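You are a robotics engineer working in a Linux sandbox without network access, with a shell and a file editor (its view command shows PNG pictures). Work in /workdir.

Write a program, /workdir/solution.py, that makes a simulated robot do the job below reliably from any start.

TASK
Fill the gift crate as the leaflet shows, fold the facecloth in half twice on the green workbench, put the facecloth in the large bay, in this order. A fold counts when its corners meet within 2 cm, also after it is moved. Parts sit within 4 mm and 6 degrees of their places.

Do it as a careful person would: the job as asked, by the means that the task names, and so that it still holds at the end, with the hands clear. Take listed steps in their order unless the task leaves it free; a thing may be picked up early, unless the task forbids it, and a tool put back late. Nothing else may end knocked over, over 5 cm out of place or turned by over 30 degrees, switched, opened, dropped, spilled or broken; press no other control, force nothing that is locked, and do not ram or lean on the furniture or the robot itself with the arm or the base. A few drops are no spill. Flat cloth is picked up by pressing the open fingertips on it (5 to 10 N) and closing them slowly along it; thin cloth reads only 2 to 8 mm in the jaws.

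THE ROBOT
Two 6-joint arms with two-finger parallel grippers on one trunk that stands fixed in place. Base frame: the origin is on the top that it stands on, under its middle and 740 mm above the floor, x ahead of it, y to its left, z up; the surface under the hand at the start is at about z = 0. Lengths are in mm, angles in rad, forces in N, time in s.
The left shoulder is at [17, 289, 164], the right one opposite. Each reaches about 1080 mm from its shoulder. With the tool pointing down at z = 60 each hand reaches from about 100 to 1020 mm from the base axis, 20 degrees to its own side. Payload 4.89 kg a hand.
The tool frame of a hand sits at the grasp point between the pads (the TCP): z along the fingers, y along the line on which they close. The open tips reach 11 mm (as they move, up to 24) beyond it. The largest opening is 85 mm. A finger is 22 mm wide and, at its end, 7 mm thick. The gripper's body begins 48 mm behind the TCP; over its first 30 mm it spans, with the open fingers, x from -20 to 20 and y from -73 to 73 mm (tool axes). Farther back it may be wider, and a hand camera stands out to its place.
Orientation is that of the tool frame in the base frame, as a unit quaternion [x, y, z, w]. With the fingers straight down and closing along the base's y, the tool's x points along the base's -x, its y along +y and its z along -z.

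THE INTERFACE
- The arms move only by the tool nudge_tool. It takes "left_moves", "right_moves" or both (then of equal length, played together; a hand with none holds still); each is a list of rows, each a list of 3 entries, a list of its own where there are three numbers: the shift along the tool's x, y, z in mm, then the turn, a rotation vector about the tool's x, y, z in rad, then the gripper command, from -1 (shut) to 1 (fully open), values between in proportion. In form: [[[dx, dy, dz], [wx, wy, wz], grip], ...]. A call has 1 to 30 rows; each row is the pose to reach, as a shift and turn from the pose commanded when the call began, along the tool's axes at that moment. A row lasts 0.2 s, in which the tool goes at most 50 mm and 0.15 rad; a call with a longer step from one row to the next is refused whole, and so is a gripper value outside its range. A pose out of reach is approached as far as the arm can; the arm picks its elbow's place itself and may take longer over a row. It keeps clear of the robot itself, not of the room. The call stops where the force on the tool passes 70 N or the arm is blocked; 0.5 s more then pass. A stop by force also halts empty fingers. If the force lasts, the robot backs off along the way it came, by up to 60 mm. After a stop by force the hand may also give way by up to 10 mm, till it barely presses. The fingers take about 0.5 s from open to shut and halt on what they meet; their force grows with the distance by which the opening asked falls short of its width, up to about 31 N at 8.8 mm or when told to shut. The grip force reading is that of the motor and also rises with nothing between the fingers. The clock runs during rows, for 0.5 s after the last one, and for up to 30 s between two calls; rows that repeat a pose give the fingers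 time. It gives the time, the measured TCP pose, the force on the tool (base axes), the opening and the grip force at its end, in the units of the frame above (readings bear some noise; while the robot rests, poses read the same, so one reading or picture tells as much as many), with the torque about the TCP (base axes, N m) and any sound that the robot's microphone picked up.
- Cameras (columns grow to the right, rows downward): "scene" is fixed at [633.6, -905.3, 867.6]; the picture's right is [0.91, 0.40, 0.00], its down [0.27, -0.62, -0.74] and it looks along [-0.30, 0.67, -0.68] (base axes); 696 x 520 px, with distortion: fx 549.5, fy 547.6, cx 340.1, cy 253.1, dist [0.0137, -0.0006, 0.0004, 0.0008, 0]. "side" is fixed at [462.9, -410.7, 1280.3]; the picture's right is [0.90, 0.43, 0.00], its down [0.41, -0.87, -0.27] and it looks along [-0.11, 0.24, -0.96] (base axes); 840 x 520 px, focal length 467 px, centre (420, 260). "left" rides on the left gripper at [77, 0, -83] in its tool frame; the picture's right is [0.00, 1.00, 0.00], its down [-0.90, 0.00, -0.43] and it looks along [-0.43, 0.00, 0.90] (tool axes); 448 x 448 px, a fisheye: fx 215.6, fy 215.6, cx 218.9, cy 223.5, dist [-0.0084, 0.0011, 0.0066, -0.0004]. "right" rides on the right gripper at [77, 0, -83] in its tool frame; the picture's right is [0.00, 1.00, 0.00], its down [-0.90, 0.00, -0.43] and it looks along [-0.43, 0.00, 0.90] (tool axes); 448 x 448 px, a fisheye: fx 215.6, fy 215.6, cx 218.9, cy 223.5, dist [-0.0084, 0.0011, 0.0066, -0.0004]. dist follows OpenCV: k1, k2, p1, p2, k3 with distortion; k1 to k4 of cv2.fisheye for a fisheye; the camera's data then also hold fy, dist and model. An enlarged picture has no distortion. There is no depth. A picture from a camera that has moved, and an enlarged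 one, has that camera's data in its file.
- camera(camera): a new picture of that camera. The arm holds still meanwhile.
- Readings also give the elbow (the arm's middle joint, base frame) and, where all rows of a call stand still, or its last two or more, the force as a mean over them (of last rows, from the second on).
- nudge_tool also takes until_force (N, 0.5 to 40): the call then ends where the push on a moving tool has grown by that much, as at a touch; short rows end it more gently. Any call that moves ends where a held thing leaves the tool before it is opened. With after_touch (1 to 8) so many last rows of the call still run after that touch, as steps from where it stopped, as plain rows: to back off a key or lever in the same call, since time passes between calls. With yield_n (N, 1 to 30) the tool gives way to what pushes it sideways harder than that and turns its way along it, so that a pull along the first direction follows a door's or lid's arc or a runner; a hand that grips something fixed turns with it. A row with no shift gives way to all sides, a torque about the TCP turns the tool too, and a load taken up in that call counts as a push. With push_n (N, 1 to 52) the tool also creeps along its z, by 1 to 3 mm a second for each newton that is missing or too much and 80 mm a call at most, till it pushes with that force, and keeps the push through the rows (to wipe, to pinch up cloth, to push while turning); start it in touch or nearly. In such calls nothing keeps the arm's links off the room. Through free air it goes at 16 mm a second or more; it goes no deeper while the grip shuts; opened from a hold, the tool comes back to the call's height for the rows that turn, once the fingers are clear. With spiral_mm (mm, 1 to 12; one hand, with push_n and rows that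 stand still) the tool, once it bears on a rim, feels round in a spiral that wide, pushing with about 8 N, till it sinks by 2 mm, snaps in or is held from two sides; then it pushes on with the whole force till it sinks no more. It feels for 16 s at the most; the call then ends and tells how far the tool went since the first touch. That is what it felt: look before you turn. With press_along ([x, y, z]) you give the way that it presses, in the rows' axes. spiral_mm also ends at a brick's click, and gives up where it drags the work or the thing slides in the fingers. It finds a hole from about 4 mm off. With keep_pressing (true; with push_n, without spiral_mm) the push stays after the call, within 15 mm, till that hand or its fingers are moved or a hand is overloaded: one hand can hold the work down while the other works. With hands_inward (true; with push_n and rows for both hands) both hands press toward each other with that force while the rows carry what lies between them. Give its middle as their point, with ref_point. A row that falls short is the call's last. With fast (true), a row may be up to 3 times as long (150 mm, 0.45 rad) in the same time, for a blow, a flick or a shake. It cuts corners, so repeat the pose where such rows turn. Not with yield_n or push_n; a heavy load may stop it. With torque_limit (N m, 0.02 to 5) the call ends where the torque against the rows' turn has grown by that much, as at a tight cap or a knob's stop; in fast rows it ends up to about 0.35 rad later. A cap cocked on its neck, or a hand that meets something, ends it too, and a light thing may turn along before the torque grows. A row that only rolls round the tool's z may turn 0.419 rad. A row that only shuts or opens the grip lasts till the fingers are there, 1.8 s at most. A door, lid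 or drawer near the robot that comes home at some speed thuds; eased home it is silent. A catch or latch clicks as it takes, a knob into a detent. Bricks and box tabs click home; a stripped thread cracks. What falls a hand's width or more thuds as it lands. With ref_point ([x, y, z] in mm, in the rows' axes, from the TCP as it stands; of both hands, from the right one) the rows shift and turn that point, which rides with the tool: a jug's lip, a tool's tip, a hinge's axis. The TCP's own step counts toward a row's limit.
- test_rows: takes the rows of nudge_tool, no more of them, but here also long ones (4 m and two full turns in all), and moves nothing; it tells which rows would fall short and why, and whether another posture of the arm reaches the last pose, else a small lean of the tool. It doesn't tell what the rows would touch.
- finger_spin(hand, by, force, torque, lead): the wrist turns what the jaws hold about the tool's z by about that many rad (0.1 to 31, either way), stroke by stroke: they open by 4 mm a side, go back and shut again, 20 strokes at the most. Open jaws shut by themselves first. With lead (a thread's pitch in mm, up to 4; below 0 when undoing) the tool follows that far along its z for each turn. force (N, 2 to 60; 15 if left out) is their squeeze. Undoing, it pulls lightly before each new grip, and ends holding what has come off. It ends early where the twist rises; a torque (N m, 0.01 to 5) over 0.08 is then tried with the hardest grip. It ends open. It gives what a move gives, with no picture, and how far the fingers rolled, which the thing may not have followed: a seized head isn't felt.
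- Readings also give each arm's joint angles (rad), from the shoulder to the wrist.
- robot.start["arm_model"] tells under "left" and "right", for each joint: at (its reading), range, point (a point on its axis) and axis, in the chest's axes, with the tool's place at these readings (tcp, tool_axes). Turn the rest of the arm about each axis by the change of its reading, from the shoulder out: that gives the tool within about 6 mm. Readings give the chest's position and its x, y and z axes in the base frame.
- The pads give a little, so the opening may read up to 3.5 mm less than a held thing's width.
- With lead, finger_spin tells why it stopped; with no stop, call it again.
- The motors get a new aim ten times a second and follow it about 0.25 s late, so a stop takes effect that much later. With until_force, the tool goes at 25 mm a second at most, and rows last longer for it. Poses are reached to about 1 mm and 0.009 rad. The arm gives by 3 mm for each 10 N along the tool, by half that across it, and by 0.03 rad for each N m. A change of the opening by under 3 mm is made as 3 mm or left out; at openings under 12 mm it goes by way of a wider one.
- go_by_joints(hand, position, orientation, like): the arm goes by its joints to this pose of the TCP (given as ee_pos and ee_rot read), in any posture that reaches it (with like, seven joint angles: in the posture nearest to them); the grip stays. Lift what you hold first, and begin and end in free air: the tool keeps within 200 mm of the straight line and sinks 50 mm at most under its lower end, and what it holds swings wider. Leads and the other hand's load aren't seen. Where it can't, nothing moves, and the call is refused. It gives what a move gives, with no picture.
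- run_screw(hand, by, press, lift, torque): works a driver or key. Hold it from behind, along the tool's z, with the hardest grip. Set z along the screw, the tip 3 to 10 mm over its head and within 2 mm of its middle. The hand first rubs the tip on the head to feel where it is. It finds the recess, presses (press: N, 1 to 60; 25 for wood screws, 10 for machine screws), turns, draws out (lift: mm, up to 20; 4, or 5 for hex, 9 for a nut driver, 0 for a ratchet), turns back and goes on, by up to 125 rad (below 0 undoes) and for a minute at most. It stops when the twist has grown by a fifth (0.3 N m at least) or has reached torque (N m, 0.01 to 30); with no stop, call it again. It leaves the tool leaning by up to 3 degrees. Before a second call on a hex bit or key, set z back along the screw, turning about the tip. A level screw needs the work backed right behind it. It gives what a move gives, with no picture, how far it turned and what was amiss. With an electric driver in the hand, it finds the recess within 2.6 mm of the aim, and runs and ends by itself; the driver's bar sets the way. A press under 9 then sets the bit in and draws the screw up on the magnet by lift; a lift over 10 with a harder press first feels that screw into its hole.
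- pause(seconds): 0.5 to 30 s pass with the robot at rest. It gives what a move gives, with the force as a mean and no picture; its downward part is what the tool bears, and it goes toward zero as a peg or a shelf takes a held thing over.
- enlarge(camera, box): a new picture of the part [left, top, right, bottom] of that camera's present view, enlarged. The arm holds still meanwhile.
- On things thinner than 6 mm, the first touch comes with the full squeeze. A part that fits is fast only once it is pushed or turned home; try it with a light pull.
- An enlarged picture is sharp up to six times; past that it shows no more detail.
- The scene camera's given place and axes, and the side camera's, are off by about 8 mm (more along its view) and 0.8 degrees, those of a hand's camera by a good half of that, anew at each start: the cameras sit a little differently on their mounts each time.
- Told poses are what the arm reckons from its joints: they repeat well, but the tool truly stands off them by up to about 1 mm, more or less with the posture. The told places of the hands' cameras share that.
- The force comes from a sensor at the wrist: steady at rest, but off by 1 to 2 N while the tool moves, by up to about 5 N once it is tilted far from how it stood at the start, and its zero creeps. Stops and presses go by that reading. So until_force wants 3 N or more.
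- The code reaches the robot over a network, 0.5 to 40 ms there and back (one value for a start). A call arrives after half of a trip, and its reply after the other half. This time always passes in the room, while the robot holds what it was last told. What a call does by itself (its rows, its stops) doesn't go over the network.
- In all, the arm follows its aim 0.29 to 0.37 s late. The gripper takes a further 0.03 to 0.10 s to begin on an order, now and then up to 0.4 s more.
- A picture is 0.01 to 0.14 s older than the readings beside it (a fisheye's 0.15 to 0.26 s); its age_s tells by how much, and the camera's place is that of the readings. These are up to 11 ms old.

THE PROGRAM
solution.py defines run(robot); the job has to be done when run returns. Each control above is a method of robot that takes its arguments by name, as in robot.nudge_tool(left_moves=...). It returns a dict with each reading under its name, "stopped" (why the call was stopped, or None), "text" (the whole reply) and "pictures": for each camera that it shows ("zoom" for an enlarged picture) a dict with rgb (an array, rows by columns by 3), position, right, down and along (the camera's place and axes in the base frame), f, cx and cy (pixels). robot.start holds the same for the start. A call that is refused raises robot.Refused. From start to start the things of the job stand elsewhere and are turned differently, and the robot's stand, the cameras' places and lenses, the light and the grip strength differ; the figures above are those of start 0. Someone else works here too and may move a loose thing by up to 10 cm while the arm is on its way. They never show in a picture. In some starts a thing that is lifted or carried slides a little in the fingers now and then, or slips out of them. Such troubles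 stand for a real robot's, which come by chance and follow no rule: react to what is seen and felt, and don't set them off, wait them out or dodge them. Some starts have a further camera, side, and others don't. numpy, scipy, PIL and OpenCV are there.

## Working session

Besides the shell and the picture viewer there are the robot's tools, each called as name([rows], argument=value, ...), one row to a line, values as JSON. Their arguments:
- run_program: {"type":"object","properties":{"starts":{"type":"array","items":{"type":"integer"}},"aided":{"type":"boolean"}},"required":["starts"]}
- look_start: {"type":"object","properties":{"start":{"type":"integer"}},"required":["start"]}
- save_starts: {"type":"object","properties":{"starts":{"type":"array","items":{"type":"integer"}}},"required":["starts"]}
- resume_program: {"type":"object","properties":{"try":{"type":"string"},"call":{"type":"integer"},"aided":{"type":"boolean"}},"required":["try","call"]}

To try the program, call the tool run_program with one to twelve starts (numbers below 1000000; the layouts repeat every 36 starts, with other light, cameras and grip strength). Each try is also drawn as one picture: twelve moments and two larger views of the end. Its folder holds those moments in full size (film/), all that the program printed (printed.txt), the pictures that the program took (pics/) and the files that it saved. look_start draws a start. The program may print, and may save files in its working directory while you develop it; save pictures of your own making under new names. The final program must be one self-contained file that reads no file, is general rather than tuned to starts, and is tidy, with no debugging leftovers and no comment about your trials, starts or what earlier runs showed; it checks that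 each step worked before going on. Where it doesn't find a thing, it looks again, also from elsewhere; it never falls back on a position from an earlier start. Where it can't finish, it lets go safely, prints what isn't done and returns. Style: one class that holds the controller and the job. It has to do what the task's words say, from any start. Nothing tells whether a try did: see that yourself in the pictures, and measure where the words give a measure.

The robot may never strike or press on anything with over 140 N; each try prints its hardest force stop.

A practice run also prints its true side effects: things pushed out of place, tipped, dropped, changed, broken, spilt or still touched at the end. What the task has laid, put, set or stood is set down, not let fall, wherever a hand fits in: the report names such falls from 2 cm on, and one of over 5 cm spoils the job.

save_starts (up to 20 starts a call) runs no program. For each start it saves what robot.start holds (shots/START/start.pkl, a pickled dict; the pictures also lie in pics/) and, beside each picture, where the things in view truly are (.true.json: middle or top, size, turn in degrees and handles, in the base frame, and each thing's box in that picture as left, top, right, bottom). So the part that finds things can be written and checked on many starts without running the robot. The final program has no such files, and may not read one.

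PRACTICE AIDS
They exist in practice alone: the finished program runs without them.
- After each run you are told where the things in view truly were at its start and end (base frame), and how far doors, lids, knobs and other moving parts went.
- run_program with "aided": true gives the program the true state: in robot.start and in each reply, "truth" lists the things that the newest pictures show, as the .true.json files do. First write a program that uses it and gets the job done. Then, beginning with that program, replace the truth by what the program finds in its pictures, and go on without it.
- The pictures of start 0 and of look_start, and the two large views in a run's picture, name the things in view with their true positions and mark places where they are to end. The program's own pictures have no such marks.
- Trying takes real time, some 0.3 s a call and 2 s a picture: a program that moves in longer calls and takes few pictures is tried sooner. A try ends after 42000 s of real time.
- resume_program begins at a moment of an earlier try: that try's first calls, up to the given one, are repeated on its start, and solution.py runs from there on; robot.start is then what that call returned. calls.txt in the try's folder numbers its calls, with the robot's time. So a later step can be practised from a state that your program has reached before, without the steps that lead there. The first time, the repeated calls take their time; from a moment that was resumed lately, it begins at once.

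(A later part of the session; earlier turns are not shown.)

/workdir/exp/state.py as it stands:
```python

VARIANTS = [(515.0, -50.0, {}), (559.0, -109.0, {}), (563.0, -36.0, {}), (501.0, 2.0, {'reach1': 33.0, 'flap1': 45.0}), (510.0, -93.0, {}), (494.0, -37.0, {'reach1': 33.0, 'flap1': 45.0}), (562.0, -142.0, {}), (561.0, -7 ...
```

```bash
cd /workdir; ls; wc -l parts/*.py; cat tools/build.sh; cat tools/t_c.py
```

```text
__pycache__
exp
parts
parts_053
parts_054
parts_055
parts_056
pics
runs
shots
solution.py
start0
tools
view
    96 parts/00_head.py
   351 parts/10_motion.py
   120 parts/20_camera.py
   206 parts/25_fit.py
   257 parts/27_find.py
   201 parts/30_scene.py
   625 parts/35_parts.py
   708 parts/40_cloth.py
    77 parts/90_job.py
     4 parts/99_run.py
  2645 total
#!/bin/bash
# build.sh [experiment [state]]  -> solution.py
cd /workdir
if [ -n "$1" ]; then cat $(ls parts/*.py | grep -v 99_run) exp/debug.py ${2:+exp/state.py} exp/$1.py > solution.py; else cat parts/*.py | grep -v 'self.report(' > solution.py; fi
python3 -m py_compile solution.py && wc -l solution.py; date
# offline crate-phase dry run: leaflet slide, calibration poses, pick rooms, seat ways, watcher, hand-over
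from fake import *
for s in map(int, sys.argv[1:]):
    j = scene(s); o = ['%2d' % s]; t0 = time.time()
    if 'leaflet' not in j.things: j.note('leaflet', j.thing('leaflet', j.things['crate']['place'] + [-325, -55, 0], j.turn([0, 0, -0.12])))
    j.note_leaflet(j.spot(j.things['leaflet']) - [6, 0, 0]); loose = {n: j.things[n] for n in j.loose()}
    for n in loose: j.note(n, None)
    j.robot = Fake(j); j.now = dict(j.robot.st); L = j.things['leaflet']; j.leaflet_home = j.spot(L)
    j.measure_leaflet = lambda h: o.append('slid %s %s' % (h[0], (j.spot(j.things['leaflet']) - j.leaflet_home)[:2].round()))
    j.look = lambda *a: None; pk = j.park; np_ = [0]
    def park(h): np_[0] += not j.parked(h); pk(h)
    j.park = park
    try:
        if s % 36 == 6: p = j.home('right'); j.robot.st['right_ee_pos'] = list(p[:3]); j.now = dict(j.robot.st)
        j.travel('left', j.over('left', (490, 60), 540., 0., .3))
        reaches = ([-97.0, 100.0, 60.0], [20.0, 0.0, 190.0], [100.0, -250.0, 30.0], [60.0, -400.0, 30.0])
        j.make_room([("right", j.at(j.things["crate"]["place"] + r)) for r in reaches], ["left"]); j.park('left')
        n = 0; side = -1
        for x, y, z, yaw in ((-30.0, 150.0, 470.0, 0.2), (70.0, -110.0, 430.0, -1.4), (20.0, 0.0, 270.0, -2.9), (10.0, 30.0, 260.0, -1.5), (0.0, 0.0, 265.0, 0.1), (10.0, 40.0, 330.0, 1.2)):
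            n += len(j.look_from('right', [j.things["crate"]["place"] + [x + out, side * y, z + rise] for rise in (0.0, 50.0) for out in (0.0, 50.0)], j.rim(), 25., [side * yaw, side * yaw * .8]))
        o.append('cal %d' % n)
        for k, t in loose.items(): j.note(k, t)
        j.make_room_to_pick(j.loose())
        for step in S.STEPS:
            kind = step[0]
            if not j.loose(kind): o.append('%s?' % kind); j.seated.append(step); j.note('crate', j.things['crate']); continue
            plans = {n: j.plan_pick(n) for n in j.loose(kind)}; n = max(plans, key=lambda n: plans[n]['merit']); p = plans[n]; h = p['hand']; T = j.things[n]
            if p['room'] < 4: o.append('%s room %.0f' % (kind, p['room']))
            j.travel(h, j.backed(p['pose'], 85.), gap=p['gap']); j.note(n, None)
            j.held[h] = dict(j.thing(kind, -p['axes'].T @ p['place'], p['axes'].T), width=p['width']); j.gap[h] = p['width']; j.move(h, j.shifted(p['pose'], S.UP * 110))
            if j.plan_seating(h, step) is None:
                q = j.plan_hand_over(h); k = j.other(h); j.park(k); j.travel(h, q['giving']); tp = j.grip_pose(k, j.carried(h), q); j.travel(k, j.backed(tp, 110.), gap=q['gap']); j.move(k, tp)
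                o.append('ho %s z%.0f' % (kind, tp[2])); j.held[k] = dict(j.thing(kind, -q['axes'].T @ q['place'], q['axes'].T), width=q['width']); j.held[h] = None; j.gap[k] = q['width']
                j.move(h, j.backed(j.pose(h), 90.)); j.park(h); h = k
            way = j.plan_seating(h, step)
            if way is None: o.append('NOSEAT ' + kind)
            else:
                hover = j.seating_pose(h, step, way, 100. if kind in S.BOTTLES else 62.); beside = j.shifted(hover, 100.0 * j.things["crate"]["axes"][:, 0])
                if kind != 'long' and np.linalg.norm((j.pose(h) - hover)[:2]) > 60:
                    if j.clearance(h, beside, j.gap[h]) > 20: j.travel(h, beside)
                    else: o.append('direct')
                j.travel(h, hover); j.post_watcher(h, step, way)
            if kind == 'short' and np.linalg.norm(p['pose'][3:5]) > .3: o.append('swung')
            j.held[h] = None; j.seated.append(step); j.note('crate', j.things['crate'])
    except (RuntimeError, KeyError) as e: o.append('FAIL %s %s %s' % (e, [(f.name, f.line[-70:]) for f in traceback.extract_tb(e.__traceback__)[:-1]], [j.pose(h).round(1) for h in S.HANDS]))
    print(*o, 'parks %d' % np_[0], '%.0fs' % (time.time() - t0), sep=' | ', flush=True)
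```

```bash
cd /workdir; cat parts/35_parts.py
```

```text
    # ------------------------------------------------------------------ taking parts

    def grips(self, thing):
        """The ways to hold a part: place and axes of the tool in the part's frame, its width there, a merit."""
        kind, (x, y, z), ways = thing["kind"], np.eye(3), []
        if kind in DIVIDERS:
            length, thickness, height = DIVIDERS[kind]
            for sign in (1.0, -1.0):
                for along in (0.0, 50.0, -50.0, 92.0, -92.0) if kind == "long" else (0.0,):
                    ways.append((along * x + sign * (height - 22.0) * z, -sign * z, y, 2 * thickness, -abs(along) / 4))
                if kind == "long":
                    ways += [(along * x + sign * (thickness + 0.4) * y, -sign * y, x, 11.0, -15.0) for along in (75.0, -75.0)]
                else:
                    for depth, swing in ((14.0, 0.0), (17.0, 0.3), (17.0, -0.3), (15.0, 0.55), (15.0, -0.55)):
                        way = -sign * self.turn(swing * y) @ z
                        ways.append((sign * (height - depth / 2) * z + depth / 2 * way, way, y, 2 * thickness, -8.0))
                    ways.append((sign * (length - 20.0) * x, -sign * x, y, 2 * thickness, -15.0))
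            down, lowest = -thing["axes"][2], self.corners(thing)[:, 2].min()
            for across, beside, half, merit in ((x, z, length, -15.0), (z, x, height, -32.0)) if kind == "short" else ():
                way = self.unit(down - across * (down @ across) + 1e-6 * y)
                for aside, off in itertools.product((0.0, 11.0, -11.0, 18.0, -18.0), (0.0, 8.0, -8.0) if abs(down @ beside) > 0.7 else (0.0,)):
                    depth = np.clip(self.placed(thing, aside * beside)[2] - lowest - 0.7, 0.0, 8.0)
                    ways.append((aside * beside + off * np.cross(across, way) + depth * way, way, across, 2 * half,
                                 merit - abs(aside) / 4 - abs(off) / 2))
        else:
            radius, _, neck, cap_radius, height = BOTTLES[kind]
            for angle in np.arange(0.0, np.pi, np.pi / 8):
                across, tips = self.heading(angle), (height / 2 - min(height - neck - 0.5, 17.0)) * z
                ways += [(tips, -self.turn(swing * across) @ z, across, 2 * cap_radius, -20.0 * abs(swing)) for swing in (0.0, 0.4, -0.4)]
                ways += [((16.0 - height / 2) * z, self.turn(swing * across) @ z, across, 2 * radius, -15.0) for swing in (0.7, -0.7)]
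            down = self.unit(-thing["axes"][2] * [1.0, 1.0, 0.0] + [1e-6, 0.0, 0.0])
            for foot, swing in itertools.product((0.25, 0.15, 0.4), (0.0, 0.3, -0.3)):
                way = self.turn(swing * z) @ down
                ways.append(((foot - 0.5) * height * z + 8.0 * way, way, np.cross(z, way), 2 * radius,
                             -15.0 - 20.0 * abs(foot - 0.25) - 10.0 * abs(swing)))
        return [{"place": tips - self.tip_reach(width) * way, "axes": np.c_[np.cross(sign * across, way), sign * across, way],
                 "width": width, "merit": merit} for tips, way, across, width, merit in ways for sign in (1.0, -1.0)]

    def grip_pose(self, hand, thing, grip):
        return self.pose_of(hand, self.placed(thing, grip["place"]), thing["axes"] @ grip["axes"])

    def backed(self, pose, distance):
        return self.shifted(pose, -distance * self.axes(pose)[:, 2])

    def alike(self, pose, other):
        """Whether the fingers stand at the same places in two poses."""
        return np.abs(np.r_[pose[:3] - other[:3], 40.0 * (pose[3:5] - other[3:5]), 25.0 * self.wrap(pose[5] - other[5], 0.0, np.pi)]).max() < 8.0

    def lies_low(self, thing):
        return thing["kind"] in DIVIDERS and self.corners(thing)[:, 2].max() < 30.0

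    def plan_pick(self, name, shift=0.0, without=None):
        """The best hand, grip and opening for a loose part, and how much room they leave; also were it shifted, or another part gone."""
        thing, best = dict(self.things[name], place=self.things[name]["place"] + shift), {"room": -1000.0, "merit": -np.inf}
        ignore = (name, without, "board") if thing["kind"] in DIVIDERS and abs(thing["axes"][2, 2]) > 0.95 else (name, without)
        for hand, grip in itertools.product(HANDS[::-1], self.grips(thing)):
            pose = self.grip_pose(hand, thing, grip)
            ease = (grip["merit"] - 10.0 * np.linalg.norm(pose[3:5]) - 1.5 * abs(self.twist(hand, pose))
                    - np.linalg.norm(pose[:3] - self.base(hand)) / 50.0
                    - 8.0 * sum(self.alike(pose, other) for other in self.tried))
            if np.linalg.norm(pose[3:5]) > 0.75 or ease + 43.0 < best["merit"]:
                continue
            for spare in (16.0, 10.0, 6.0) if self.lies_low(thing) else (24.0, 12.0):
                room = min(self.clearance(hand, self.backed(pose, back), grip["width"] + spare, ignore, taking=True) for back in (0.0, 40.0, 85.0))
                merit = ease + 3.0 * min(room, 8.0) + 0.3 * min(room, 30.0) + 0.4 * spare
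                if merit > best["merit"]:
                    best = dict(grip, hand=hand, pose=pose, gap=grip["width"] + spare, room=room, merit=merit)
                if room > 8.0 or room < -100.0:
                    break
        return best

    def in_small_bays(self, name):
        crate = self.things["crate"]
        x, y, _ = ((self.corners(self.things[name]) - crate["place"]) @ crate["axes"]).T
        return x.min() < STEPS[0][1] + 8.0 and x.max() > 3.0 - CRATE_HALF[0] and y.min() < CRATE_HALF[1] - 3.0 and y.max() > 3.0 - CRATE_HALF[1]

    def pick(self, kind):
        """Take a loose part of this kind, but first of all any that has dropped into the small bays. Gives the hand that holds it."""
        if kind in self.missing():
            self.survey(dropped=True)
        names = list(filter(self.in_small_bays, self.loose())) or self.loose(kind)
        if not names:
            raise RuntimeError(f"the {NAMES[kind]} was not found")
        name = max(names, key=lambda name: self.plan_pick(name)["merit"])
        self.make_room_to_pick([name])
        views = []
        for turn in range(6 if self.tried or self.plan_pick(name)["room"] < -2.0 else 0):
            views = self.inspect(name)
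            if not (self.clear_round(name) or self.drag(name, anyhow=turn == 0) or self.dig_out(name)):
                break
            views = []
        if self.plan_pick(name)["room"] < -2.0:
            raise RuntimeError(f"there is no room to take the {NAMES[self.things[name]['kind']]}")
        return self.lift(name, views)

    def dig_out(self, name):
        """Take the last placed part out again if there is no room for one that has dropped into the small bays. False if there is no need."""
        if not (self.seated and self.in_small_bays(name) and self.plan_pick(name)["room"] < -2.0):
            return False
        step = self.seated.pop()
        del self.obstacles[step]
        self.note_loose(self.goal(step))
        last = self.loose()[-1]
        if self.plan_pick(last)["room"] < -2.0:
            raise RuntimeError(f"the {NAMES[step[0]]} cannot be taken out again")
        self.set_down(self.lift(last), aside=True)
        return True

    def clear_round(self, name):
        """Set aside the neighbour that leaves no room to take a part. False if there is none."""
        room = self.plan_pick(name)["room"]
        for other in sorted(self.loose(), key=lambda other: cdist(self.obstacles[other][::5], self.obstacles[name][::5]).min())[1:4]:
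            if room < -2.0 and self.plan_pick(name, without=other)["room"] > room + 2.0 and self.plan_pick(other)["room"] > -2.0:
                self.set_down(self.lift(other, self.inspect(other)), aside=True)
                return True
        return False

    def shifts(self, name):
        """Level shifts of a part, those that end farthest from all things first; with each, whether it leads into nothing."""
        corners = self.corners(self.things[name])
        sides = ConvexHull(corners[:, :2]).equations
        points = np.concatenate([cloud for other, cloud in self.obstacles.items() if other != name])
        points = points[(np.linalg.norm(points - corners.mean(axis=0), axis=1) < 220.0) & (points[:, 2] > corners[:, 2].min() - 1.0)]

        def apart(shift):
            return ((points - shift)[:, :2] @ sides[:, :2].T + sides[:, 2]).max(axis=1)

        shifts = [far * self.things["crate"]["axes"] @ self.heading(angle) for far in (18.0, 36.0) for angle in np.arange(8) * np.pi / 4]
        least = min(apart(0.0).min(initial=1.0), 1.0) - 1.5
        return [(shift, all(np.all(apart(share * shift) > least) for share in (0.25, 0.5, 0.75, 1.0)))
                for shift in sorted(shifts, key=lambda shift: np.exp(-apart(shift) / 12.0).sum()) if self.bench_room(corners + shift) > 10.0]

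    def drag(self, name, anyhow):
        """Press the shut fingertips on a lying or leaning part and draw it to where it is easier to take. False if that isn't done.

        With anyhow, a part that can't be taken is drawn towards the most open side even if it can hardly move.
        """
        thing, plan, shifts = self.things[name], self.plan_pick(name), self.shifts(name)
        if abs(thing["axes"][2, 2]) > 0.98 or (plan["room"] > 4.0 and not any(self.alike(plan["pose"], pose) for pose in self.tried)):
            return False
        merits = [(self.plan_pick(name, shift)["merit"], shift) for shift in [shift for shift, free in shifts if free][:4]]
        merit, shift = max(merits, key=lambda entry: entry[0], default=(-np.inf, None))
        if not merit > plan["merit"] + 6.0:
            if not (anyhow and shifts and plan["room"] < -2.0):
                return False
            shift = 14.0 * self.unit(shifts[0][0])
        corners = self.corners(thing)
        middle = corners[corners[:, 2] > corners[:, 2].max() - 6.0].mean(axis=0)
        middle[2] = corners[:, 2].max() + self.tip_reach(0.0)
        presses = [(hand, self.unwound(hand, self.at(middle + ahead * self.unit(shift), None, self.bearing(shift) + yaw)))
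                   for hand in HANDS for ahead in (0.0, 7.0) for yaw in np.arange(8) * np.pi / 4]

        def room(press):
            return min(self.clearance(press[0], self.shifted(press[1], way), 0.0, (name,)) for way in (0.0 * UP, shift, 70.0 * UP))

        hand, pose = max(presses, key=lambda press: min(room(press), 8.0) - abs(self.twist(*press)) - np.linalg.norm(press[1][:3] - self.base(press[0])) / 100.0)
        if room((hand, pose)) < 0.0:
            return False
        self.travel(hand, self.shifted(pose, UP * 90.0), gap=0.0)
        self.go(hand, self.shifted(pose, UP * 35.0), step=20.0)
        self.move(hand, self.shifted(pose, -UP * 15.0), step=3.0, until_force=4.0)
        pose = self.pose(hand)
        self.move(hand, *[pose] * 6, self.shifted(pose, shift), step=3.0, push_n=4.0)
        self.note(name, dict(thing, place=thing["place"] + shift / (2.0 if thing["kind"] in BOTTLES else 1.0)))
        self.go(hand, self.shifted(self.pose(hand), UP * 110.0), step=20.0)
        return True

    def lift(self, name, views=()):
        """Look closely at a loose part, if these views have not just done so, take it and lift it. Gives the hand that holds it."""
        plan, thing = self.plan_pick(name), self.things[name]
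        hand, pose, kind = plan["hand"], plan["pose"], thing["kind"]
        self.tried.append(pose)
        eyes = [np.r_[thing["place"][:2], (310.0 if kind == "long" else 250.0) + rise] for rise in (0.0, 60.0)]

        def check(views, reach):
            seen = self.settled(thing, views, reach)
            if self.fit(seen, views[-1:], 4.0, SLACK_NEAR)["support"] < 0.45 and self.agreement(seen, views[-1:]) < 0.5:
                raise RuntimeError(f"the {NAMES[kind]} is no longer where it was seen")
            self.note(name, seen)
            return seen

        if not views:
            views = [self.mask(view, name) for view in self.look_from(hand, eyes, self.corners(thing), 35.0, pose[5] + np.array([0.0, 1.57, -1.57]))]
            thing = check(views, 12.0) if views else thing
        self.travel(hand, self.backed(self.grip_pose(hand, thing, plan), 85.0), gap=plan["gap"])
        thing = check([*views, self.mask(self.look(hand, self.corners(thing), 30.0), name)], 8.0)
        self.take(hand, thing, plan, self.grip_pose(hand, thing, plan))
        self.note(name, None)
        self.go(hand, self.shifted(self.pose(hand), UP * 25.0), step=8.0)
        self.go(hand, self.shifted(self.pose(hand), UP * 85.0), step=25.0)
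        self.check_hold(hand)
        return hand

    def take(self, hand, thing, grip, pose):
        """Close in on a thing and shut the fingers on it."""
        self.go(hand, self.backed(pose, 40.0 if self.lies_low(thing) else 34.0), step=25.0)
        if self.lies_low(thing):
            self.move(hand, self.backed(pose, -8.0), step=2.5, until_force=4.0)
            self.back_off(hand, 0.5)
            missed = self.pose(hand)[2] > pose[2] + 9.0
        else:
            missed = not self.move(hand, pose, step=5.0, until_force=5.0) and np.linalg.norm(self.pose(hand)[:3] - pose[:3]) > 5.0
        if missed:
            raise RuntimeError(f"the fingers met something on their way to the {NAMES[thing['kind']]}")
        self.set_gap(hand, max(grip["width"] - 4.0, 0.0), rows=3)
        self.set_gap(hand, 0.0)
        if not grip["width"] - 4.5 < self.opening(hand) < grip["width"] + 3.0 or self.opening(hand) < 1.0:
            self.set_gap(hand, grip["gap"])
            raise RuntimeError(f"the fingers did not get the {NAMES[thing['kind']]}")
        place, axes = self.tool(hand)
        squared = self.turn(np.cross(axes.T @ thing["axes"] @ grip["axes"][:, 1], [0.0, 1.0, 0.0])) @ axes.T @ thing["axes"]
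        pinch = (self.placed(thing, grip["place"]) - place) @ axes * [1.0, 0.0, 1.0]
        self.held[hand] = dict(self.thing(thing["kind"], pinch - squared @ grip["place"], squared), width=self.opening(hand))

    def back_off(self, hand, distance):
        """From a touch, back along the tool till it presses no more, and that much farther."""
        pressing = max(-np.dot(self.now[hand + "_force"], self.tool(hand)[1][:, 2]), 0.0)
        self.move(hand, self.backed(self.pose(hand), distance + min(0.03 * pressing, 1.0)))

    def check_hold(self, hand):
        held = self.held[hand]
        if self.opening(hand) < max(held["width"] - 8.0, min(0.4 * held["width"], 1.2)):
            self.held[hand] = None
            raise RuntimeError(f"the {NAMES[held['kind']]} slipped out of the fingers")

    def carried(self, hand, pose=None):
        """The held thing in the base frame, with the tool where it is or at a pose."""
        place, axes = self.tool(hand) if pose is None else (pose[:3], self.axes(pose))
        held = self.held[hand]
        return dict(held, place=place + axes @ held["place"], axes=axes @ held["axes"])

    def note_carried(self, hand, thing):
        place, axes = self.tool(hand)
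        self.held[hand].update(place=(thing["place"] - place) @ axes, axes=axes.T @ thing["axes"])
< truncated lines 236-367 >
...d, self.shifted(self.pose(hand), UP * 100.0))
                self.park(hand)
                self.find_crate_again(self.other(hand))
                raise RuntimeError("the crate is no longer where it was seen")
        self.note("crate", crates[0])
        views = [self.look(looker, points, 12.0 + np.ptp(points, axis=0).max() / 14) for looker in lookers]
        swing = crates[0]["axes"] @ crates[1]["axes"].T
        shift = crates[0]["place"] - swing @ crates[1]["place"]
        views[1].update(place=shift + swing @ views[1]["place"], axes=swing @ views[1]["axes"],
                        tool=(shift + swing @ views[1]["tool"][0], swing @ views[1]["tool"][1]))
        return views

    def fit_carried(self, hand, views):
        """Find the held part in views. Between the pads it can only slide and swing."""
        thing, (place, axes) = self.carried(hand), self.tool(hand)
        slack = (8.0, 3.0, 8.0, 0.001, 0.2, 0.01 if thing["kind"] == "long" else 0.001)

        def merit(fit):
            return fit["support"] - min(np.abs(self.corners(fit) - self.corners(thing)).max() / 200.0, 0.25)

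        fits = [self.fit(thing, views, 6.0, slack, frame=axes)]
        if fits[0]["support"] < 0.7:
            for sag, swing in itertools.product((0.0, 9.0), (0.0, 0.15, -0.15, 0.35, -0.35)):
                swung = self.turn(swing * axes[:, 1])
                guess = dict(thing, place=place + swung @ (thing["place"] - place) - sag * UP, axes=swung @ thing["axes"])
                fits.append(self.fit(guess, views, 12.0, slack, frame=axes))
        best = max(fits, key=merit)
        best = max((self.fit(guess, views, 3.0, slack, frame=axes) for guess in (best, self.slid(best, views))), key=merit)
        if merit(best) > 0.27:
            self.note_carried(hand, best)
        return merit(best) > 0.27

    def measure_carried(self, hand):
        """See how the held part stands to the crate."""
        self.check_hold(hand)
        if not self.fit_carried(hand, self.aligned_views(hand, self.corners(self.carried(hand)))):
            raise RuntimeError(f"the {NAMES[self.held[hand]['kind']]} cannot be made out in the fingers")

    def seat(self, hand, step, way):
        """Line the held part up over its place, lower it to the crate's floor and let go."""
        kind, low = step[0], CRATE_RIM - CRATE_FLOOR + 4.0
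        hover = self.seating_pose(hand, step, way, 100.0 if kind in BOTTLES else 62.0)
        # The way leads over the large bay, not over the parts that are in their places.
        beside = self.shifted(hover, 100.0 * self.things["crate"]["axes"][:, 0])
        if kind != "long" and np.linalg.norm((self.pose(hand) - hover)[:2]) > 60.0 and self.clearance(hand, beside, self.gap[hand]) > 20.0:
            self.travel(hand, beside)
            self.check_hold(hand)
        self.travel(hand, hover)
        self.check_hold(hand)
        self.post_watcher(hand, step, way)
        self.measure_carried(hand)
        for attempt in range(4):
            for _ in range(3):
                goal = self.seating_pose(hand, step, way, low)
                self.go(hand, self.at(goal, max(goal[2] + 3.0, self.pose(hand)[2] - 5.0), goal[5], goal[3:5]), goal, step=15.0)
                if kind in BOTTLES and not attempt:
                    break
                self.go_exactly(hand, goal)
                self.measure_carried(hand)
                goal = self.seating_pose(hand, step, way, low)
                if np.abs(self.corners(self.carried(hand, goal)) - self.corners(self.carried(hand))).max() < 2.0:
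                    break
            self.go_exactly(hand, goal)
            self.check_hold(hand)
            if self.lower(hand, step, way):
                break
            self.withdraw(hand, step, way)
        else:
            raise RuntimeError(f"the {NAMES[kind]} does not go into its place")
        self.let_go(hand, 12.0, 100.0)

    def lower(self, hand, step, way):
        """Lower the part, a divider feeling for its slots; True if it comes to the crate's floor."""
        floor, across = self.seating_pose(hand, step, way)[2], self.tool(hand)[1][:, 1]
        unloaded = across @ self.now[hand + "_torque"]

        def sink(level, force, step):
            pose = self.pose(hand)
            return self.move(hand, self.at(pose, level, pose[5], pose[3:5]), step=step, until_force=force)

        for radius in (1.5, 1.5, 2.0, 2.0, 2.5, None) if step[0] in DIVIDERS else ():
            free = sink(floor + SLOT_TOP - CRATE_FLOOR - 4.5, 3.5, 1.2)
            if free and abs(across @ self.now[hand + "_torque"] - unloaded) < 0.12:
                break
            if radius is None:
                return False
            self.rub(hand, radius, 0.0 if free else 1.2, radius / 100.0 * (step[0] == "long"))
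        sink(floor - 5.0, 6.0, 2.5)
        return self.pose(hand)[2] < floor + (8.0 if step[0] == "long" else 4.0)

    def rub(self, hand, radius, press, swing):
        """Press lightly and go round, then to and fro about the vertical: what finds its slot drops in and stays."""
        pose = self.shifted(self.pose(hand), -press * UP)
        path = [self.shifted(pose, radius * min(1.0, angle / 4.0 + 0.2) * self.heading(angle)) for angle in np.linspace(0.0, 10.0, 16)]
        path += [pose + [0.0, 0.0, 0.0, 0.0, 0.0, swing * np.sin(angle)] for angle in np.linspace(0.0, 2 * np.pi, 11 if swing else 1)]
        self.move(hand, *path, pose)

    def withdraw(self, hand, step, way):
        """Set a part level that has not gone home, so that it does not jam, and lift it out."""
        self.measure_carried(hand)
        levels = np.sort(self.corners(self.carried(hand))[:, 2])
        lift = levels[3] - CRATE_FLOOR if step[0] in DIVIDERS else 0.0
        level, pose = self.seating_pose(hand, step, way, lift), self.pose(hand)
        lean = pose[3:5] + np.clip(level[3:5] - pose[3:5], -0.25, 0.25)
        self.move(hand, self.at(pose, max(level[2], pose[2]), pose[5], lean), step=4.0, until_force=20.0)
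        pose = self.pose(hand)
        self.go(hand, self.at(pose, self.seating_pose(hand, step, way, CRATE_RIM + 5.0)[2], pose[5], pose[3:5]), step=8.0)
        self.measure_carried(hand)

    def in_place(self, hand, step):
        """Whether a part that has been let go is seen at its place."""
        goal = dict(self.goal(step), **{"hidden below": CRATE_RIM - 2.0})
        views = self.aligned_views(hand, self.corners(goal))
        goal.update(self.goal(step))
        thing = self.fit(goal, views, 5.0, SLACK_NEAR)
        top = UP * (goal["place"][2] - CRATE_FLOOR - self.things["crate"]["place"][2])
        return thing["support"] > 0.3 and np.abs(self.placed(thing, top) - self.placed(goal, top)).max() < 3.5

    def next_step(self):
        return STEPS[len(self.seated)]

    def bring(self, afresh):
        """Get the next part into a hand that can hold it over its place; afresh, what is held is first set down. Gives that hand and its way round."""
        for hand in [hand for hand in HANDS if self.held[hand] and (afresh or self.held[hand]["kind"] != self.next_step()[0])]:
            self.set_down(hand, aside=True)
        hand = next((hand for hand in HANDS if self.held[hand]), None) or self.pick(self.next_step()[0])
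        step = self.next_step()
        if self.held[hand]["kind"] != step[0]:
            raise RuntimeError(f"the {NAMES[self.held[hand]['kind']]} was in the way")
        if self.plan_seating(hand, step) is None:
            hand = self.hand_over(hand)
        way = self.plan_seating(hand, step)
        if way is None:
            raise RuntimeError(f"the {NAMES[step[0]]} cannot be held over its place")
        return hand, way

    def fill(self):
        """Get the next part into its place; wherever it drops on the way, it is taken up again."""
        self.tried = []
        for attempt in range(14):
            try:
                hand, way = self.bring(afresh=attempt % 3 == 2)
                step = self.next_step()
                self.seat(hand, step, way)
                if not self.in_place(hand, step):
                    raise RuntimeError(f"the {NAMES[step[0]]} is not seen in its place")
                self.seated.append(step)
                self.note("crate", self.things["crate"])
                return
            except RuntimeError as trouble:
                self.recover(trouble)
        raise RuntimeError(f"the {NAMES[self.next_step()[0]]} is not in its place")

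    def recover(self, trouble):
        """After a step that went wrong: see what the hands still hold, and lift them clear."""
        print("Trying again:", trouble)
        for hand in HANDS:
            try:
                if self.held[hand]:
                    self.check_hold(hand)
            except RuntimeError:
                pass
            pose = self.pose(hand)
            if pose[2] < 170.0:
                self.move(hand, self.backed(pose, 40.0), self.at(self.backed(pose, 40.0), 200.0, pose[5], pose[3:5]), step=20.0)

    # ------------------------------------------------------------------ the leaflet

    def make_room(self, poses, hands=HANDS):
        """If the leaflet stands in the way of the arms at these poses, one of the hands slides it to the left."""
        leaflet, cloud = self.things["leaflet"], self.obstacles["leaflet"]
        arms = np.concatenate([self.arm_spheres(hand, pose, 50.0) for hand, pose in poses])
        shifts = sorted(itertools.product((0.0, 25.0, -25.0), np.arange(0.0, 260.0, 20.0), [0.0]), key=lambda shift: 2.0 * abs(shift[0]) + shift[1])
        for shift in (shift for shift in shifts if (cdist(arms[:, :3], cloud + shift) - arms[:, 3:]).min() > (14.0 if any(shift) else 0.0)):
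            if not any(shift) or self.slide_leaflet(self.spot(leaflet) + shift, hands):
                return

    def make_room_to_pick(self, names):
        leaflet, rooms = self.things["leaflet"], [self.plan_pick(name)["room"] for name in names]
        self.note("leaflet", None)
        plans = [self.plan_pick(name) for name in names] if min(rooms, default=9.0) < 8.0 else []
        self.note("leaflet", leaflet)
        if any(room < min(plan["room"], 8.0) - 2.0 for room, plan in zip(rooms, plans)):
            self.make_room([(plan["hand"], self.backed(plan["pose"], back)) for plan in plans if "pose" in plan for back in (0.0, 85.0)])

    def spot(self, thing):
        """Where a standing thing is on the bench and how it is turned."""
        return np.r_[thing["place"][:2], self.bearing(thing["axes"][:, 0])]

    def note_leaflet(self, spot):
        leaflet = self.things["leaflet"]
        self.note("leaflet", dict(leaflet, place=np.r_[spot[:2], leaflet["place"][2]], axes=self.turn(UP * spot[2])))
        return self.things["leaflet"]

    def leaflet_way(self, goal):
        """Spots that lead the leaflet to a goal while its foot keeps off all things and off the board beside the crate; None if there are none."""
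        start = self.spot(self.things["leaflet"])
        others = [cloud[cloud[:, 2] < 45.0] for name, cloud in self.obstacles.items() if name != "leaflet"]
        others += [self.rings([(0.0, 76.0)]) + self.base(hand) * [1.0, 1.0, 0.0] for hand in HANDS]
        others = np.concatenate(others + [self.things["crate"]["place"] + np.linspace([-135.0, -150.0, 0.0], [-135.0, -410.0, 0.0], 14)])

        def room(spot):
            local = (others - [*spot[:2], 0.0]) @ self.turn(UP * spot[2])
            return (np.abs(local[:, :2] - [6.0, 0.0]) - [LEAFLET_FACE[0][0], LEAFLET_HALF]).max(axis=1).min()

        wanted = min(room(start), room(self.leaflet_home), 8.0) - 2.0
        for via in ((start + goal) / 2, np.r_[goal[0], start[1], goal[2]], np.r_[start[0], goal[1], start[2]]):
            if all(room(spot) > wanted for end in (start, goal) for spot in np.linspace(via, end, 4)):
                return [start, via, goal]
        return None

    def slide_plans(self, way, hands):
        """Hands that can lead the leaflet along a way by its top edge, with their poses; the easiest first."""
        (front, foot), (back, top) = LEAFLET_FACE
        down = self.unit([front - back, 0.0, foot - top])
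        normal, plans = np.cross(down, [0.0, 1.0, 0.0]), []
        parked = {hand: self.home(hand) for hand in HANDS}
        for hand, y, swing, sign in itertools.product(hands, np.arange(-180.0, 181.0, 45.0), (0.0, 0.5, -0.5), (1.0, -1.0)):
            along = self.turn(swing * normal) @ down
            grip = {"place": np.array([back, y, top]) + 24.0 * (down - along), "axes": np.c_[np.cross(sign * normal, along), sign * normal, along]}
            poses, room = [], np.inf
            for spot in way[::-1]:
                poses.insert(0, self.grip_pose(hand, self.note_leaflet(spot), grip))
                for pose in (poses[0], self.backed(poses[0], 80.0)):
                    room = min(room, self.clearance(hand, pose, only_arm=True), self.arms_apart({**parked, hand: pose}, 40.0) - 22.0)
            merit = (min(room, 22.0) - abs(y) / 60.0 - 4.0 * abs(swing) - max(abs(self.twist(hand, pose)) for pose in poses)
                     - max(np.linalg.norm(poses[0][:3] - self.base(hand)) - 450.0, 0.0) / 50.0)
            if room > 8.0 and np.ptp(poses, axis=0)[5] < np.pi:
                plans.append((merit, hand, poses))
        return [plan[1:] for plan in sorted(plans, key=lambda plan: -plan[0])]

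    def slide_leaflet(self, goal, hands=HANDS):
        """Take the leaflet by its top edge and slide it over the bench to a spot. False if that cannot be done."""
        way = self.leaflet_way(goal)
        for hand, poses in self.slide_plans(way, hands)[:8] if way else ():
            self.park(self.other(hand))
            if self.plan_way(hand, self.backed(poses[0], 80.0), FULL_GAP)[0] < 2.0:
                continue
            self.travel(hand, self.backed(poses[0], 80.0), gap=50.0)
            self.go(hand, poses[0], step=15.0)
            self.set_gap(hand, 0.0, rows=6)
            self.move(hand, *(self.shifted(pose, UP * 1.5) for pose in poses), poses[-1], step=10.0)
            self.note_leaflet(goal + np.r_[(self.pose(hand) - poses[-1])[:2], 0.0])
            self.set_gap(hand, 40.0, rows=3)
            if not self.move(hand, self.backed(self.pose(hand), 80.0), step=20.0):
                self.move(hand, self.shifted(self.pose(hand), UP * 60.0 + 30.0 * self.unit((poses[0] - poses[-1])[:3])), step=20.0)
            self.measure_leaflet(hand)
            return True
        return False

    def leaflet_is_at(self, spot):
        return np.abs((self.spot(self.things["leaflet"]) - spot) / [22.0, 22.0, 0.15]).max() < 1.0

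    def return_leaflet(self):
        for attempt in range(4):
            if self.leaflet_home is None or self.leaflet_is_at(self.leaflet_home):
                return
            if attempt == 3 or not self.slide_leaflet(self.leaflet_home):
                raise RuntimeError("the leaflet is not back at its place")
```

```bash
cd /workdir; sed -n 234,370p parts/35_parts.py; cat tools/fake.py
```

```text
        place, axes = self.tool(hand)
        self.held[hand].update(place=(thing["place"] - place) @ axes, axes=axes.T @ thing["axes"])

    def holding_pose(self, hand, place, axes):
        """The pose of the tool that brings its held thing to this place and these axes."""
        tool_axes = axes @ self.held[hand]["axes"].T
        return self.pose_of(hand, place - tool_axes @ self.held[hand]["place"], tool_axes)

    def let_go(self, hand, spare=14.0, back=70.0):
        self.gap[hand] = max(self.opening(hand) - 2.0, 0.0)
        self.set_gap(hand, min(self.opening(hand) + spare, FULL_GAP), rows=3)
        self.held[hand] = None
        self.go(hand, self.backed(self.pose(hand), back), step=18.0)

    def set_down(self, hand, aside=False):
        """Put the held part down on a free place beside the crate or in the large bay, which is preferred for setting it aside."""
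        self.check_hold(hand)
        pose, crate = self.pose(hand), self.things["crate"]
        thing = self.squared(self.carried(hand, self.at(pose, None, pose[5])))
        rest = UP * (thing["place"][2] - self.corners(thing)[:, 2].min() + BOARD_TOP)
        places = [(crate["place"] + [x, y, 0.0], 0.0) for x in np.arange(-120.0, 121.0, 40.0) for y in np.arange(-420.0, -219.0, 40.0)]
        if thing["kind"] != "long":
            places += [(self.placed(crate, [x, y, 0.0]), 15.0 if aside else -15.0) for x in (10.0, 50.0) for y in (-65.0, 0.0, 65.0)]
        best, gap = (-np.inf, None), self.opening(hand) + 14.0
        for (place, merit), turn in itertools.product(places, (0.0, 0.8, -0.8, 1.6)):
            low = self.holding_pose(hand, place + rest, self.turn(UP * turn) @ thing["axes"])
            room = min(self.clearance(hand, low, gap), self.bench_room(place) - 80.0)
            merit += min(room, 35.0) - np.abs((low - pose) * [1, 1, 0, 0, 0, 150]).sum() / 100.0
            if room > 2.0 and merit > best[0]:
                best = (merit, low)
        if best[1] is None:
            raise RuntimeError(f"there is no free place for the {NAMES[thing['kind']]}")
        low = best[1]
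        self.travel(hand, self.shifted(low, UP * 110.0))
        self.check_hold(hand)
        self.move(hand, self.shifted(low, UP * 15.0), step=5.0, until_force=6.0)
        self.move(hand, self.shifted(low, -UP * (BOARD_TOP + 8.0)), step=3.0, until_force=4.0)
        thing = self.carried(hand)
        if self.pose(hand)[2] > low[2] + 16.0:
            self.obstacles["felt"] = self.corners(thing)
            raise RuntimeError(f"something is under the {NAMES[thing['kind']]}")
        self.let_go(hand)
        self.note_loose(thing)

    # ------------------------------------------------------------------ turning a part upright

    def plan_hand_over(self, giver):
        """Poses of both hands at which the other one can take the held part by its top."""
        taker, held, best = self.other(giver), self.held[giver], {"merit": -np.inf}
        across = held["axes"].T[:, 1]
        grips = [grip for grip in self.grips(held) if grip["merit"] == 0.0 and abs(grip["axes"][:, 2] @ across) < 0.7]
        if held["kind"] in BOTTLES:
            grips = sorted(grips, key=lambda grip: -abs(grip["axes"][:, 1] @ across))[:2]
        crate = self.things["crate"]["place"]
        leans = [(0.0, 0.0)] + [self.lean_to(self.heading(way), angle) for angle in (0.5, 0.8, 1.2, 1.57) for way in np.arange(8) * np.pi / 4]
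        for z, x, grip, lean, yaw in itertools.product((200.0, 300.0), (40.0, -40.0), grips, leans, np.arange(8) * np.pi / 4):
            taking = self.unwound(taker, self.at(crate + [x, -40.0, z], None, yaw, lean))
            axes = self.axes(taking) @ grip["axes"].T
            giving = self.holding_pose(giver, taking[:3] - axes @ grip["place"], axes)
            ease = -z / 12.0 - sum(8.0 * (pose[3:5] @ pose[3:5]) + 2.0 * abs(self.twist(hand, pose))
                                   for hand, pose in ((giver, giving), (taker, taking)))
            if ease + 40.0 < best["merit"]:
                continue
            room = min(self.clearance(giver, giving), self.clearance(taker, taking), self.clearance(taker, self.backed(taking, 90.0)))
            if room > 15.0:
                room = min(room, self.arms_apart({giver: giving, taker: taking}, 40.0, fingers=False))
                if room > 5.0 and min(room, 40.0) + ease > best["merit"]:
                    best = dict(grip, merit=min(room, 40.0) + ease, giving=giving, gap=grip["width"] + 30.0)
        return best

    def hand_over(self, giver):
        """Pass a part that was taken lying to the other hand, which takes it by its top."""
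        taker, plan = self.other(giver), self.plan_hand_over(giver)
        if "giving" not in plan:
            self.set_down(giver, aside=True)
            raise RuntimeError("the other hand cannot get at the part as it was held")
        self.park(taker)
        self.travel(giver, plan["giving"])
        self.check_hold(giver)
        self.travel(taker, self.backed(self.grip_pose(taker, self.carried(giver), plan), 110.0), gap=plan["gap"])
        self.fit_carried(giver, [self.look(hand, self.corners(self.carried(giver)), 25.0) for hand in HANDS])
        thing = self.carried(giver)
        self.take(taker, thing, plan, self.grip_pose(taker, thing, plan))
        self.let_go(giver, 20.0, 90.0)
        self.check_hold(taker)
        self.park(giver)
        return taker

    # ------------------------------------------------------------------ seating parts

    def seating_pose(self, hand, step, way, lift=0.0):
        """The pose that holds the part at its place, or so much above it, in one of its alike ways round."""
        goal, held = self.goal(step, lift), self.held[hand]
        if step[0] in BOTTLES:
            across = self.bearing(held["axes"][1])
            axes = goal["axes"] @ self.turn(UP * ((0.0, np.pi, 0.5, np.pi - 0.5)[way] - across))
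        else:
            axes = goal["axes"] @ np.diag([(1, 1, 1), (-1, -1, 1), (1, -1, -1), (-1, 1, -1)][way])
        return self.holding_pose(hand, goal["place"], axes)

    def plan_seating(self, hand, step):
        """The best way round for the held part; None if this hold allows none."""
        best = (-np.inf, None)
        for way in range(4):
            pose = self.seating_pose(hand, step, way)
            room = min(self.clearance(hand, self.shifted(pose, UP * lift), self.opening(hand) + 12.0, load=False) for lift in (0.0, 60.0, 120.0))
            merit = min(room, 6.0) - 2.0 * abs(self.twist(hand, pose)) - 3.0 * (way > 1)
            if room > 0.5 and np.linalg.norm(pose[3:5]) < 0.8 and merit > best[0]:
                best = (merit, way)
        return best[1]

    def post_watcher(self, hand, step, way):
        """Bring the other hand to where its camera sees the crate and the part over it from the side."""
        watcher, place = self.other(hand), self.goal(step, 30.0)["place"]
        side = 1.0 if watcher == "left" else -1.0
        angles = (2.3, 0.9, 0.65) if step[0] == "long" else (0.9, 1.15, 0.65, 1.45)
        eyes = [place + far * self.heading(side * angle) + UP * height for far, height in ((290.0, 220.0), (290.0, 290.0), (220.0, 300.0)) for angle in angles]
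        beside = [self.seating_pose(hand, step, way, lift) for lift in (0.0, 70.0, 150.0)]
        pose = self.vantage(watcher, eyes, np.r_[self.rim(), [place + UP * 60.0] * 6], beside=beside)
        if pose is None:
            raise RuntimeError("there is no place to watch the crate from")
        if np.abs((self.pose(watcher) - pose) * [1, 1, 1, 100, 100, 100]).max() > 5.0:
            self.travel(watcher, pose, gap=FULL_GAP)

    def aligned_views(self, hand, points):
        """Close views of both hands on these points, the other hand's made to agree with this one's on the crate."""
        lookers = (hand, self.other(hand))
        wide = [self.look(looker, self.rim(), 15.0) for looker in lookers]
        crates = [self.fit(self.things["crate"], [view], 10.0, SLACK_COARSE) for view in wide]
        if min(crate["support"] for crate in crates) < 0.5:
            crates[1] = self.find_crate(wide[1:])
            crates[0] = self.fit(crates[1], wide[:1], 10.0, SLACK_COARSE)
            if min(crate["support"] for crate in crates) < 0.4:
                self.go(hand, self.shifted(self.pose(hand), UP * 100.0))
                self.park(hand)
                self.find_crate_again(self.other(hand))
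                raise RuntimeError("the crate is no longer where it was seen")
# a kinematic stand-in robot for catching python errors in the cloth code: fake.py start
from t_lane import *
import importlib.util, traceback, pickle
from scipy.spatial.transform import Rotation as R
class Fake:
    class Refused(Exception): pass
    def __init__(f, j): f.j = j; f.st = {k: v for k, v in j.now.items() if k not in ('pictures', 'truth')}
    def test_rows(f, **k): return {'text': 'every row is in reach'}
    def nudge_tool(f, **k):
        for h in ('left', 'right'):
            if h + '_moves' in k:
                rows = k[h + '_moves']; assert 1 <= len(rows) <= 30
                last = np.zeros(3); lr = R.identity()
                for r in rows:
                    assert np.linalg.norm(np.array(r[0]) - last) <= 50.01, 'step'; assert (lr.inv() * R.from_rotvec(r[1])).magnitude() <= .1501, 'turn'; last = np.array(r[0]); lr = R.from_rotvec(r[1])
                A = R.from_quat(f.st[h + '_ee_rot']); r = rows[-1]
                f.st[h + '_ee_pos'] = list(np.array(f.st[h + '_ee_pos']) + A.apply(r[0])); f.st[h + '_ee_rot'] = list((A * R.from_rotvec(r[1])).as_quat()); f.st[h + '_finger_gap'] = max(6., (r[2] + 1) * 42.5)
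                f.st['time_s'] += .1 * len(rows)
        return dict(f.st, stopped=None, text='')
def outl(Q):
    return np.concatenate([np.linspace(a, b, int(np.linalg.norm(b - a) / 2), endpoint=False) for a, b in zip(Q, np.roll(Q, -1, 0))])
if __name__ == '__main__':
    if len(sys.argv) > 2:
        spec = importlib.util.spec_from_file_location('solution', '/workdir/solution.py'); S = importlib.util.module_from_spec(spec); spec.loader.exec_module(S)
    s = int(sys.argv[1]); j0 = cloth_scene(s); cls = getattr(S, 'Re', S.Job); j = cls.__new__(cls); j.__dict__.update(j0.__dict__); j.robot = Fake(j0); j.now = dict(j.robot.st)
    S._f = sys.stdout if len(sys.argv) > 2 else open('/dev/null', 'w'); j.calls = 0; j.n = 0; j.depth = 0; j.stack = []; j.truth = []; j.snap = lambda *a: None
    j.lane = pickle.load(open('/tmp/lane%d.pkl' % s, 'rb')); j.see_ends = lambda *a: np.zeros(3); seq = []
    heap = outl(j.ahead_of(j.moved_edge(j.lane, 0, 60, .3), 170, 150))
    def see(*a, **k):
        seq.append(1); n = len(seq)
        if n < 5: return heap
        if n == 5: return outl(j.ahead_of(j.lane, 296, 296))
        return outl(j.ahead_of(j.line, *((296, 142) if n == 6 else (146, 146))))
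    j.see_cloth = see
    if cls is S.Job:
        f = j.fold
        def fold(*a): j.line = f(*a); return j.line
        j.fold = fold
    t0 = time.time(); line = j.fold_cloth(); print('folded', len(seq), time.time() - t0)
    j.put_away(j.facing(see(), j.heading(line[2] + np.pi / 2))); print('away', j.now['time_s'])
    j.gap['left'] = 0.0
    j.let_cloth_go(); print(j.pose('left'))
```

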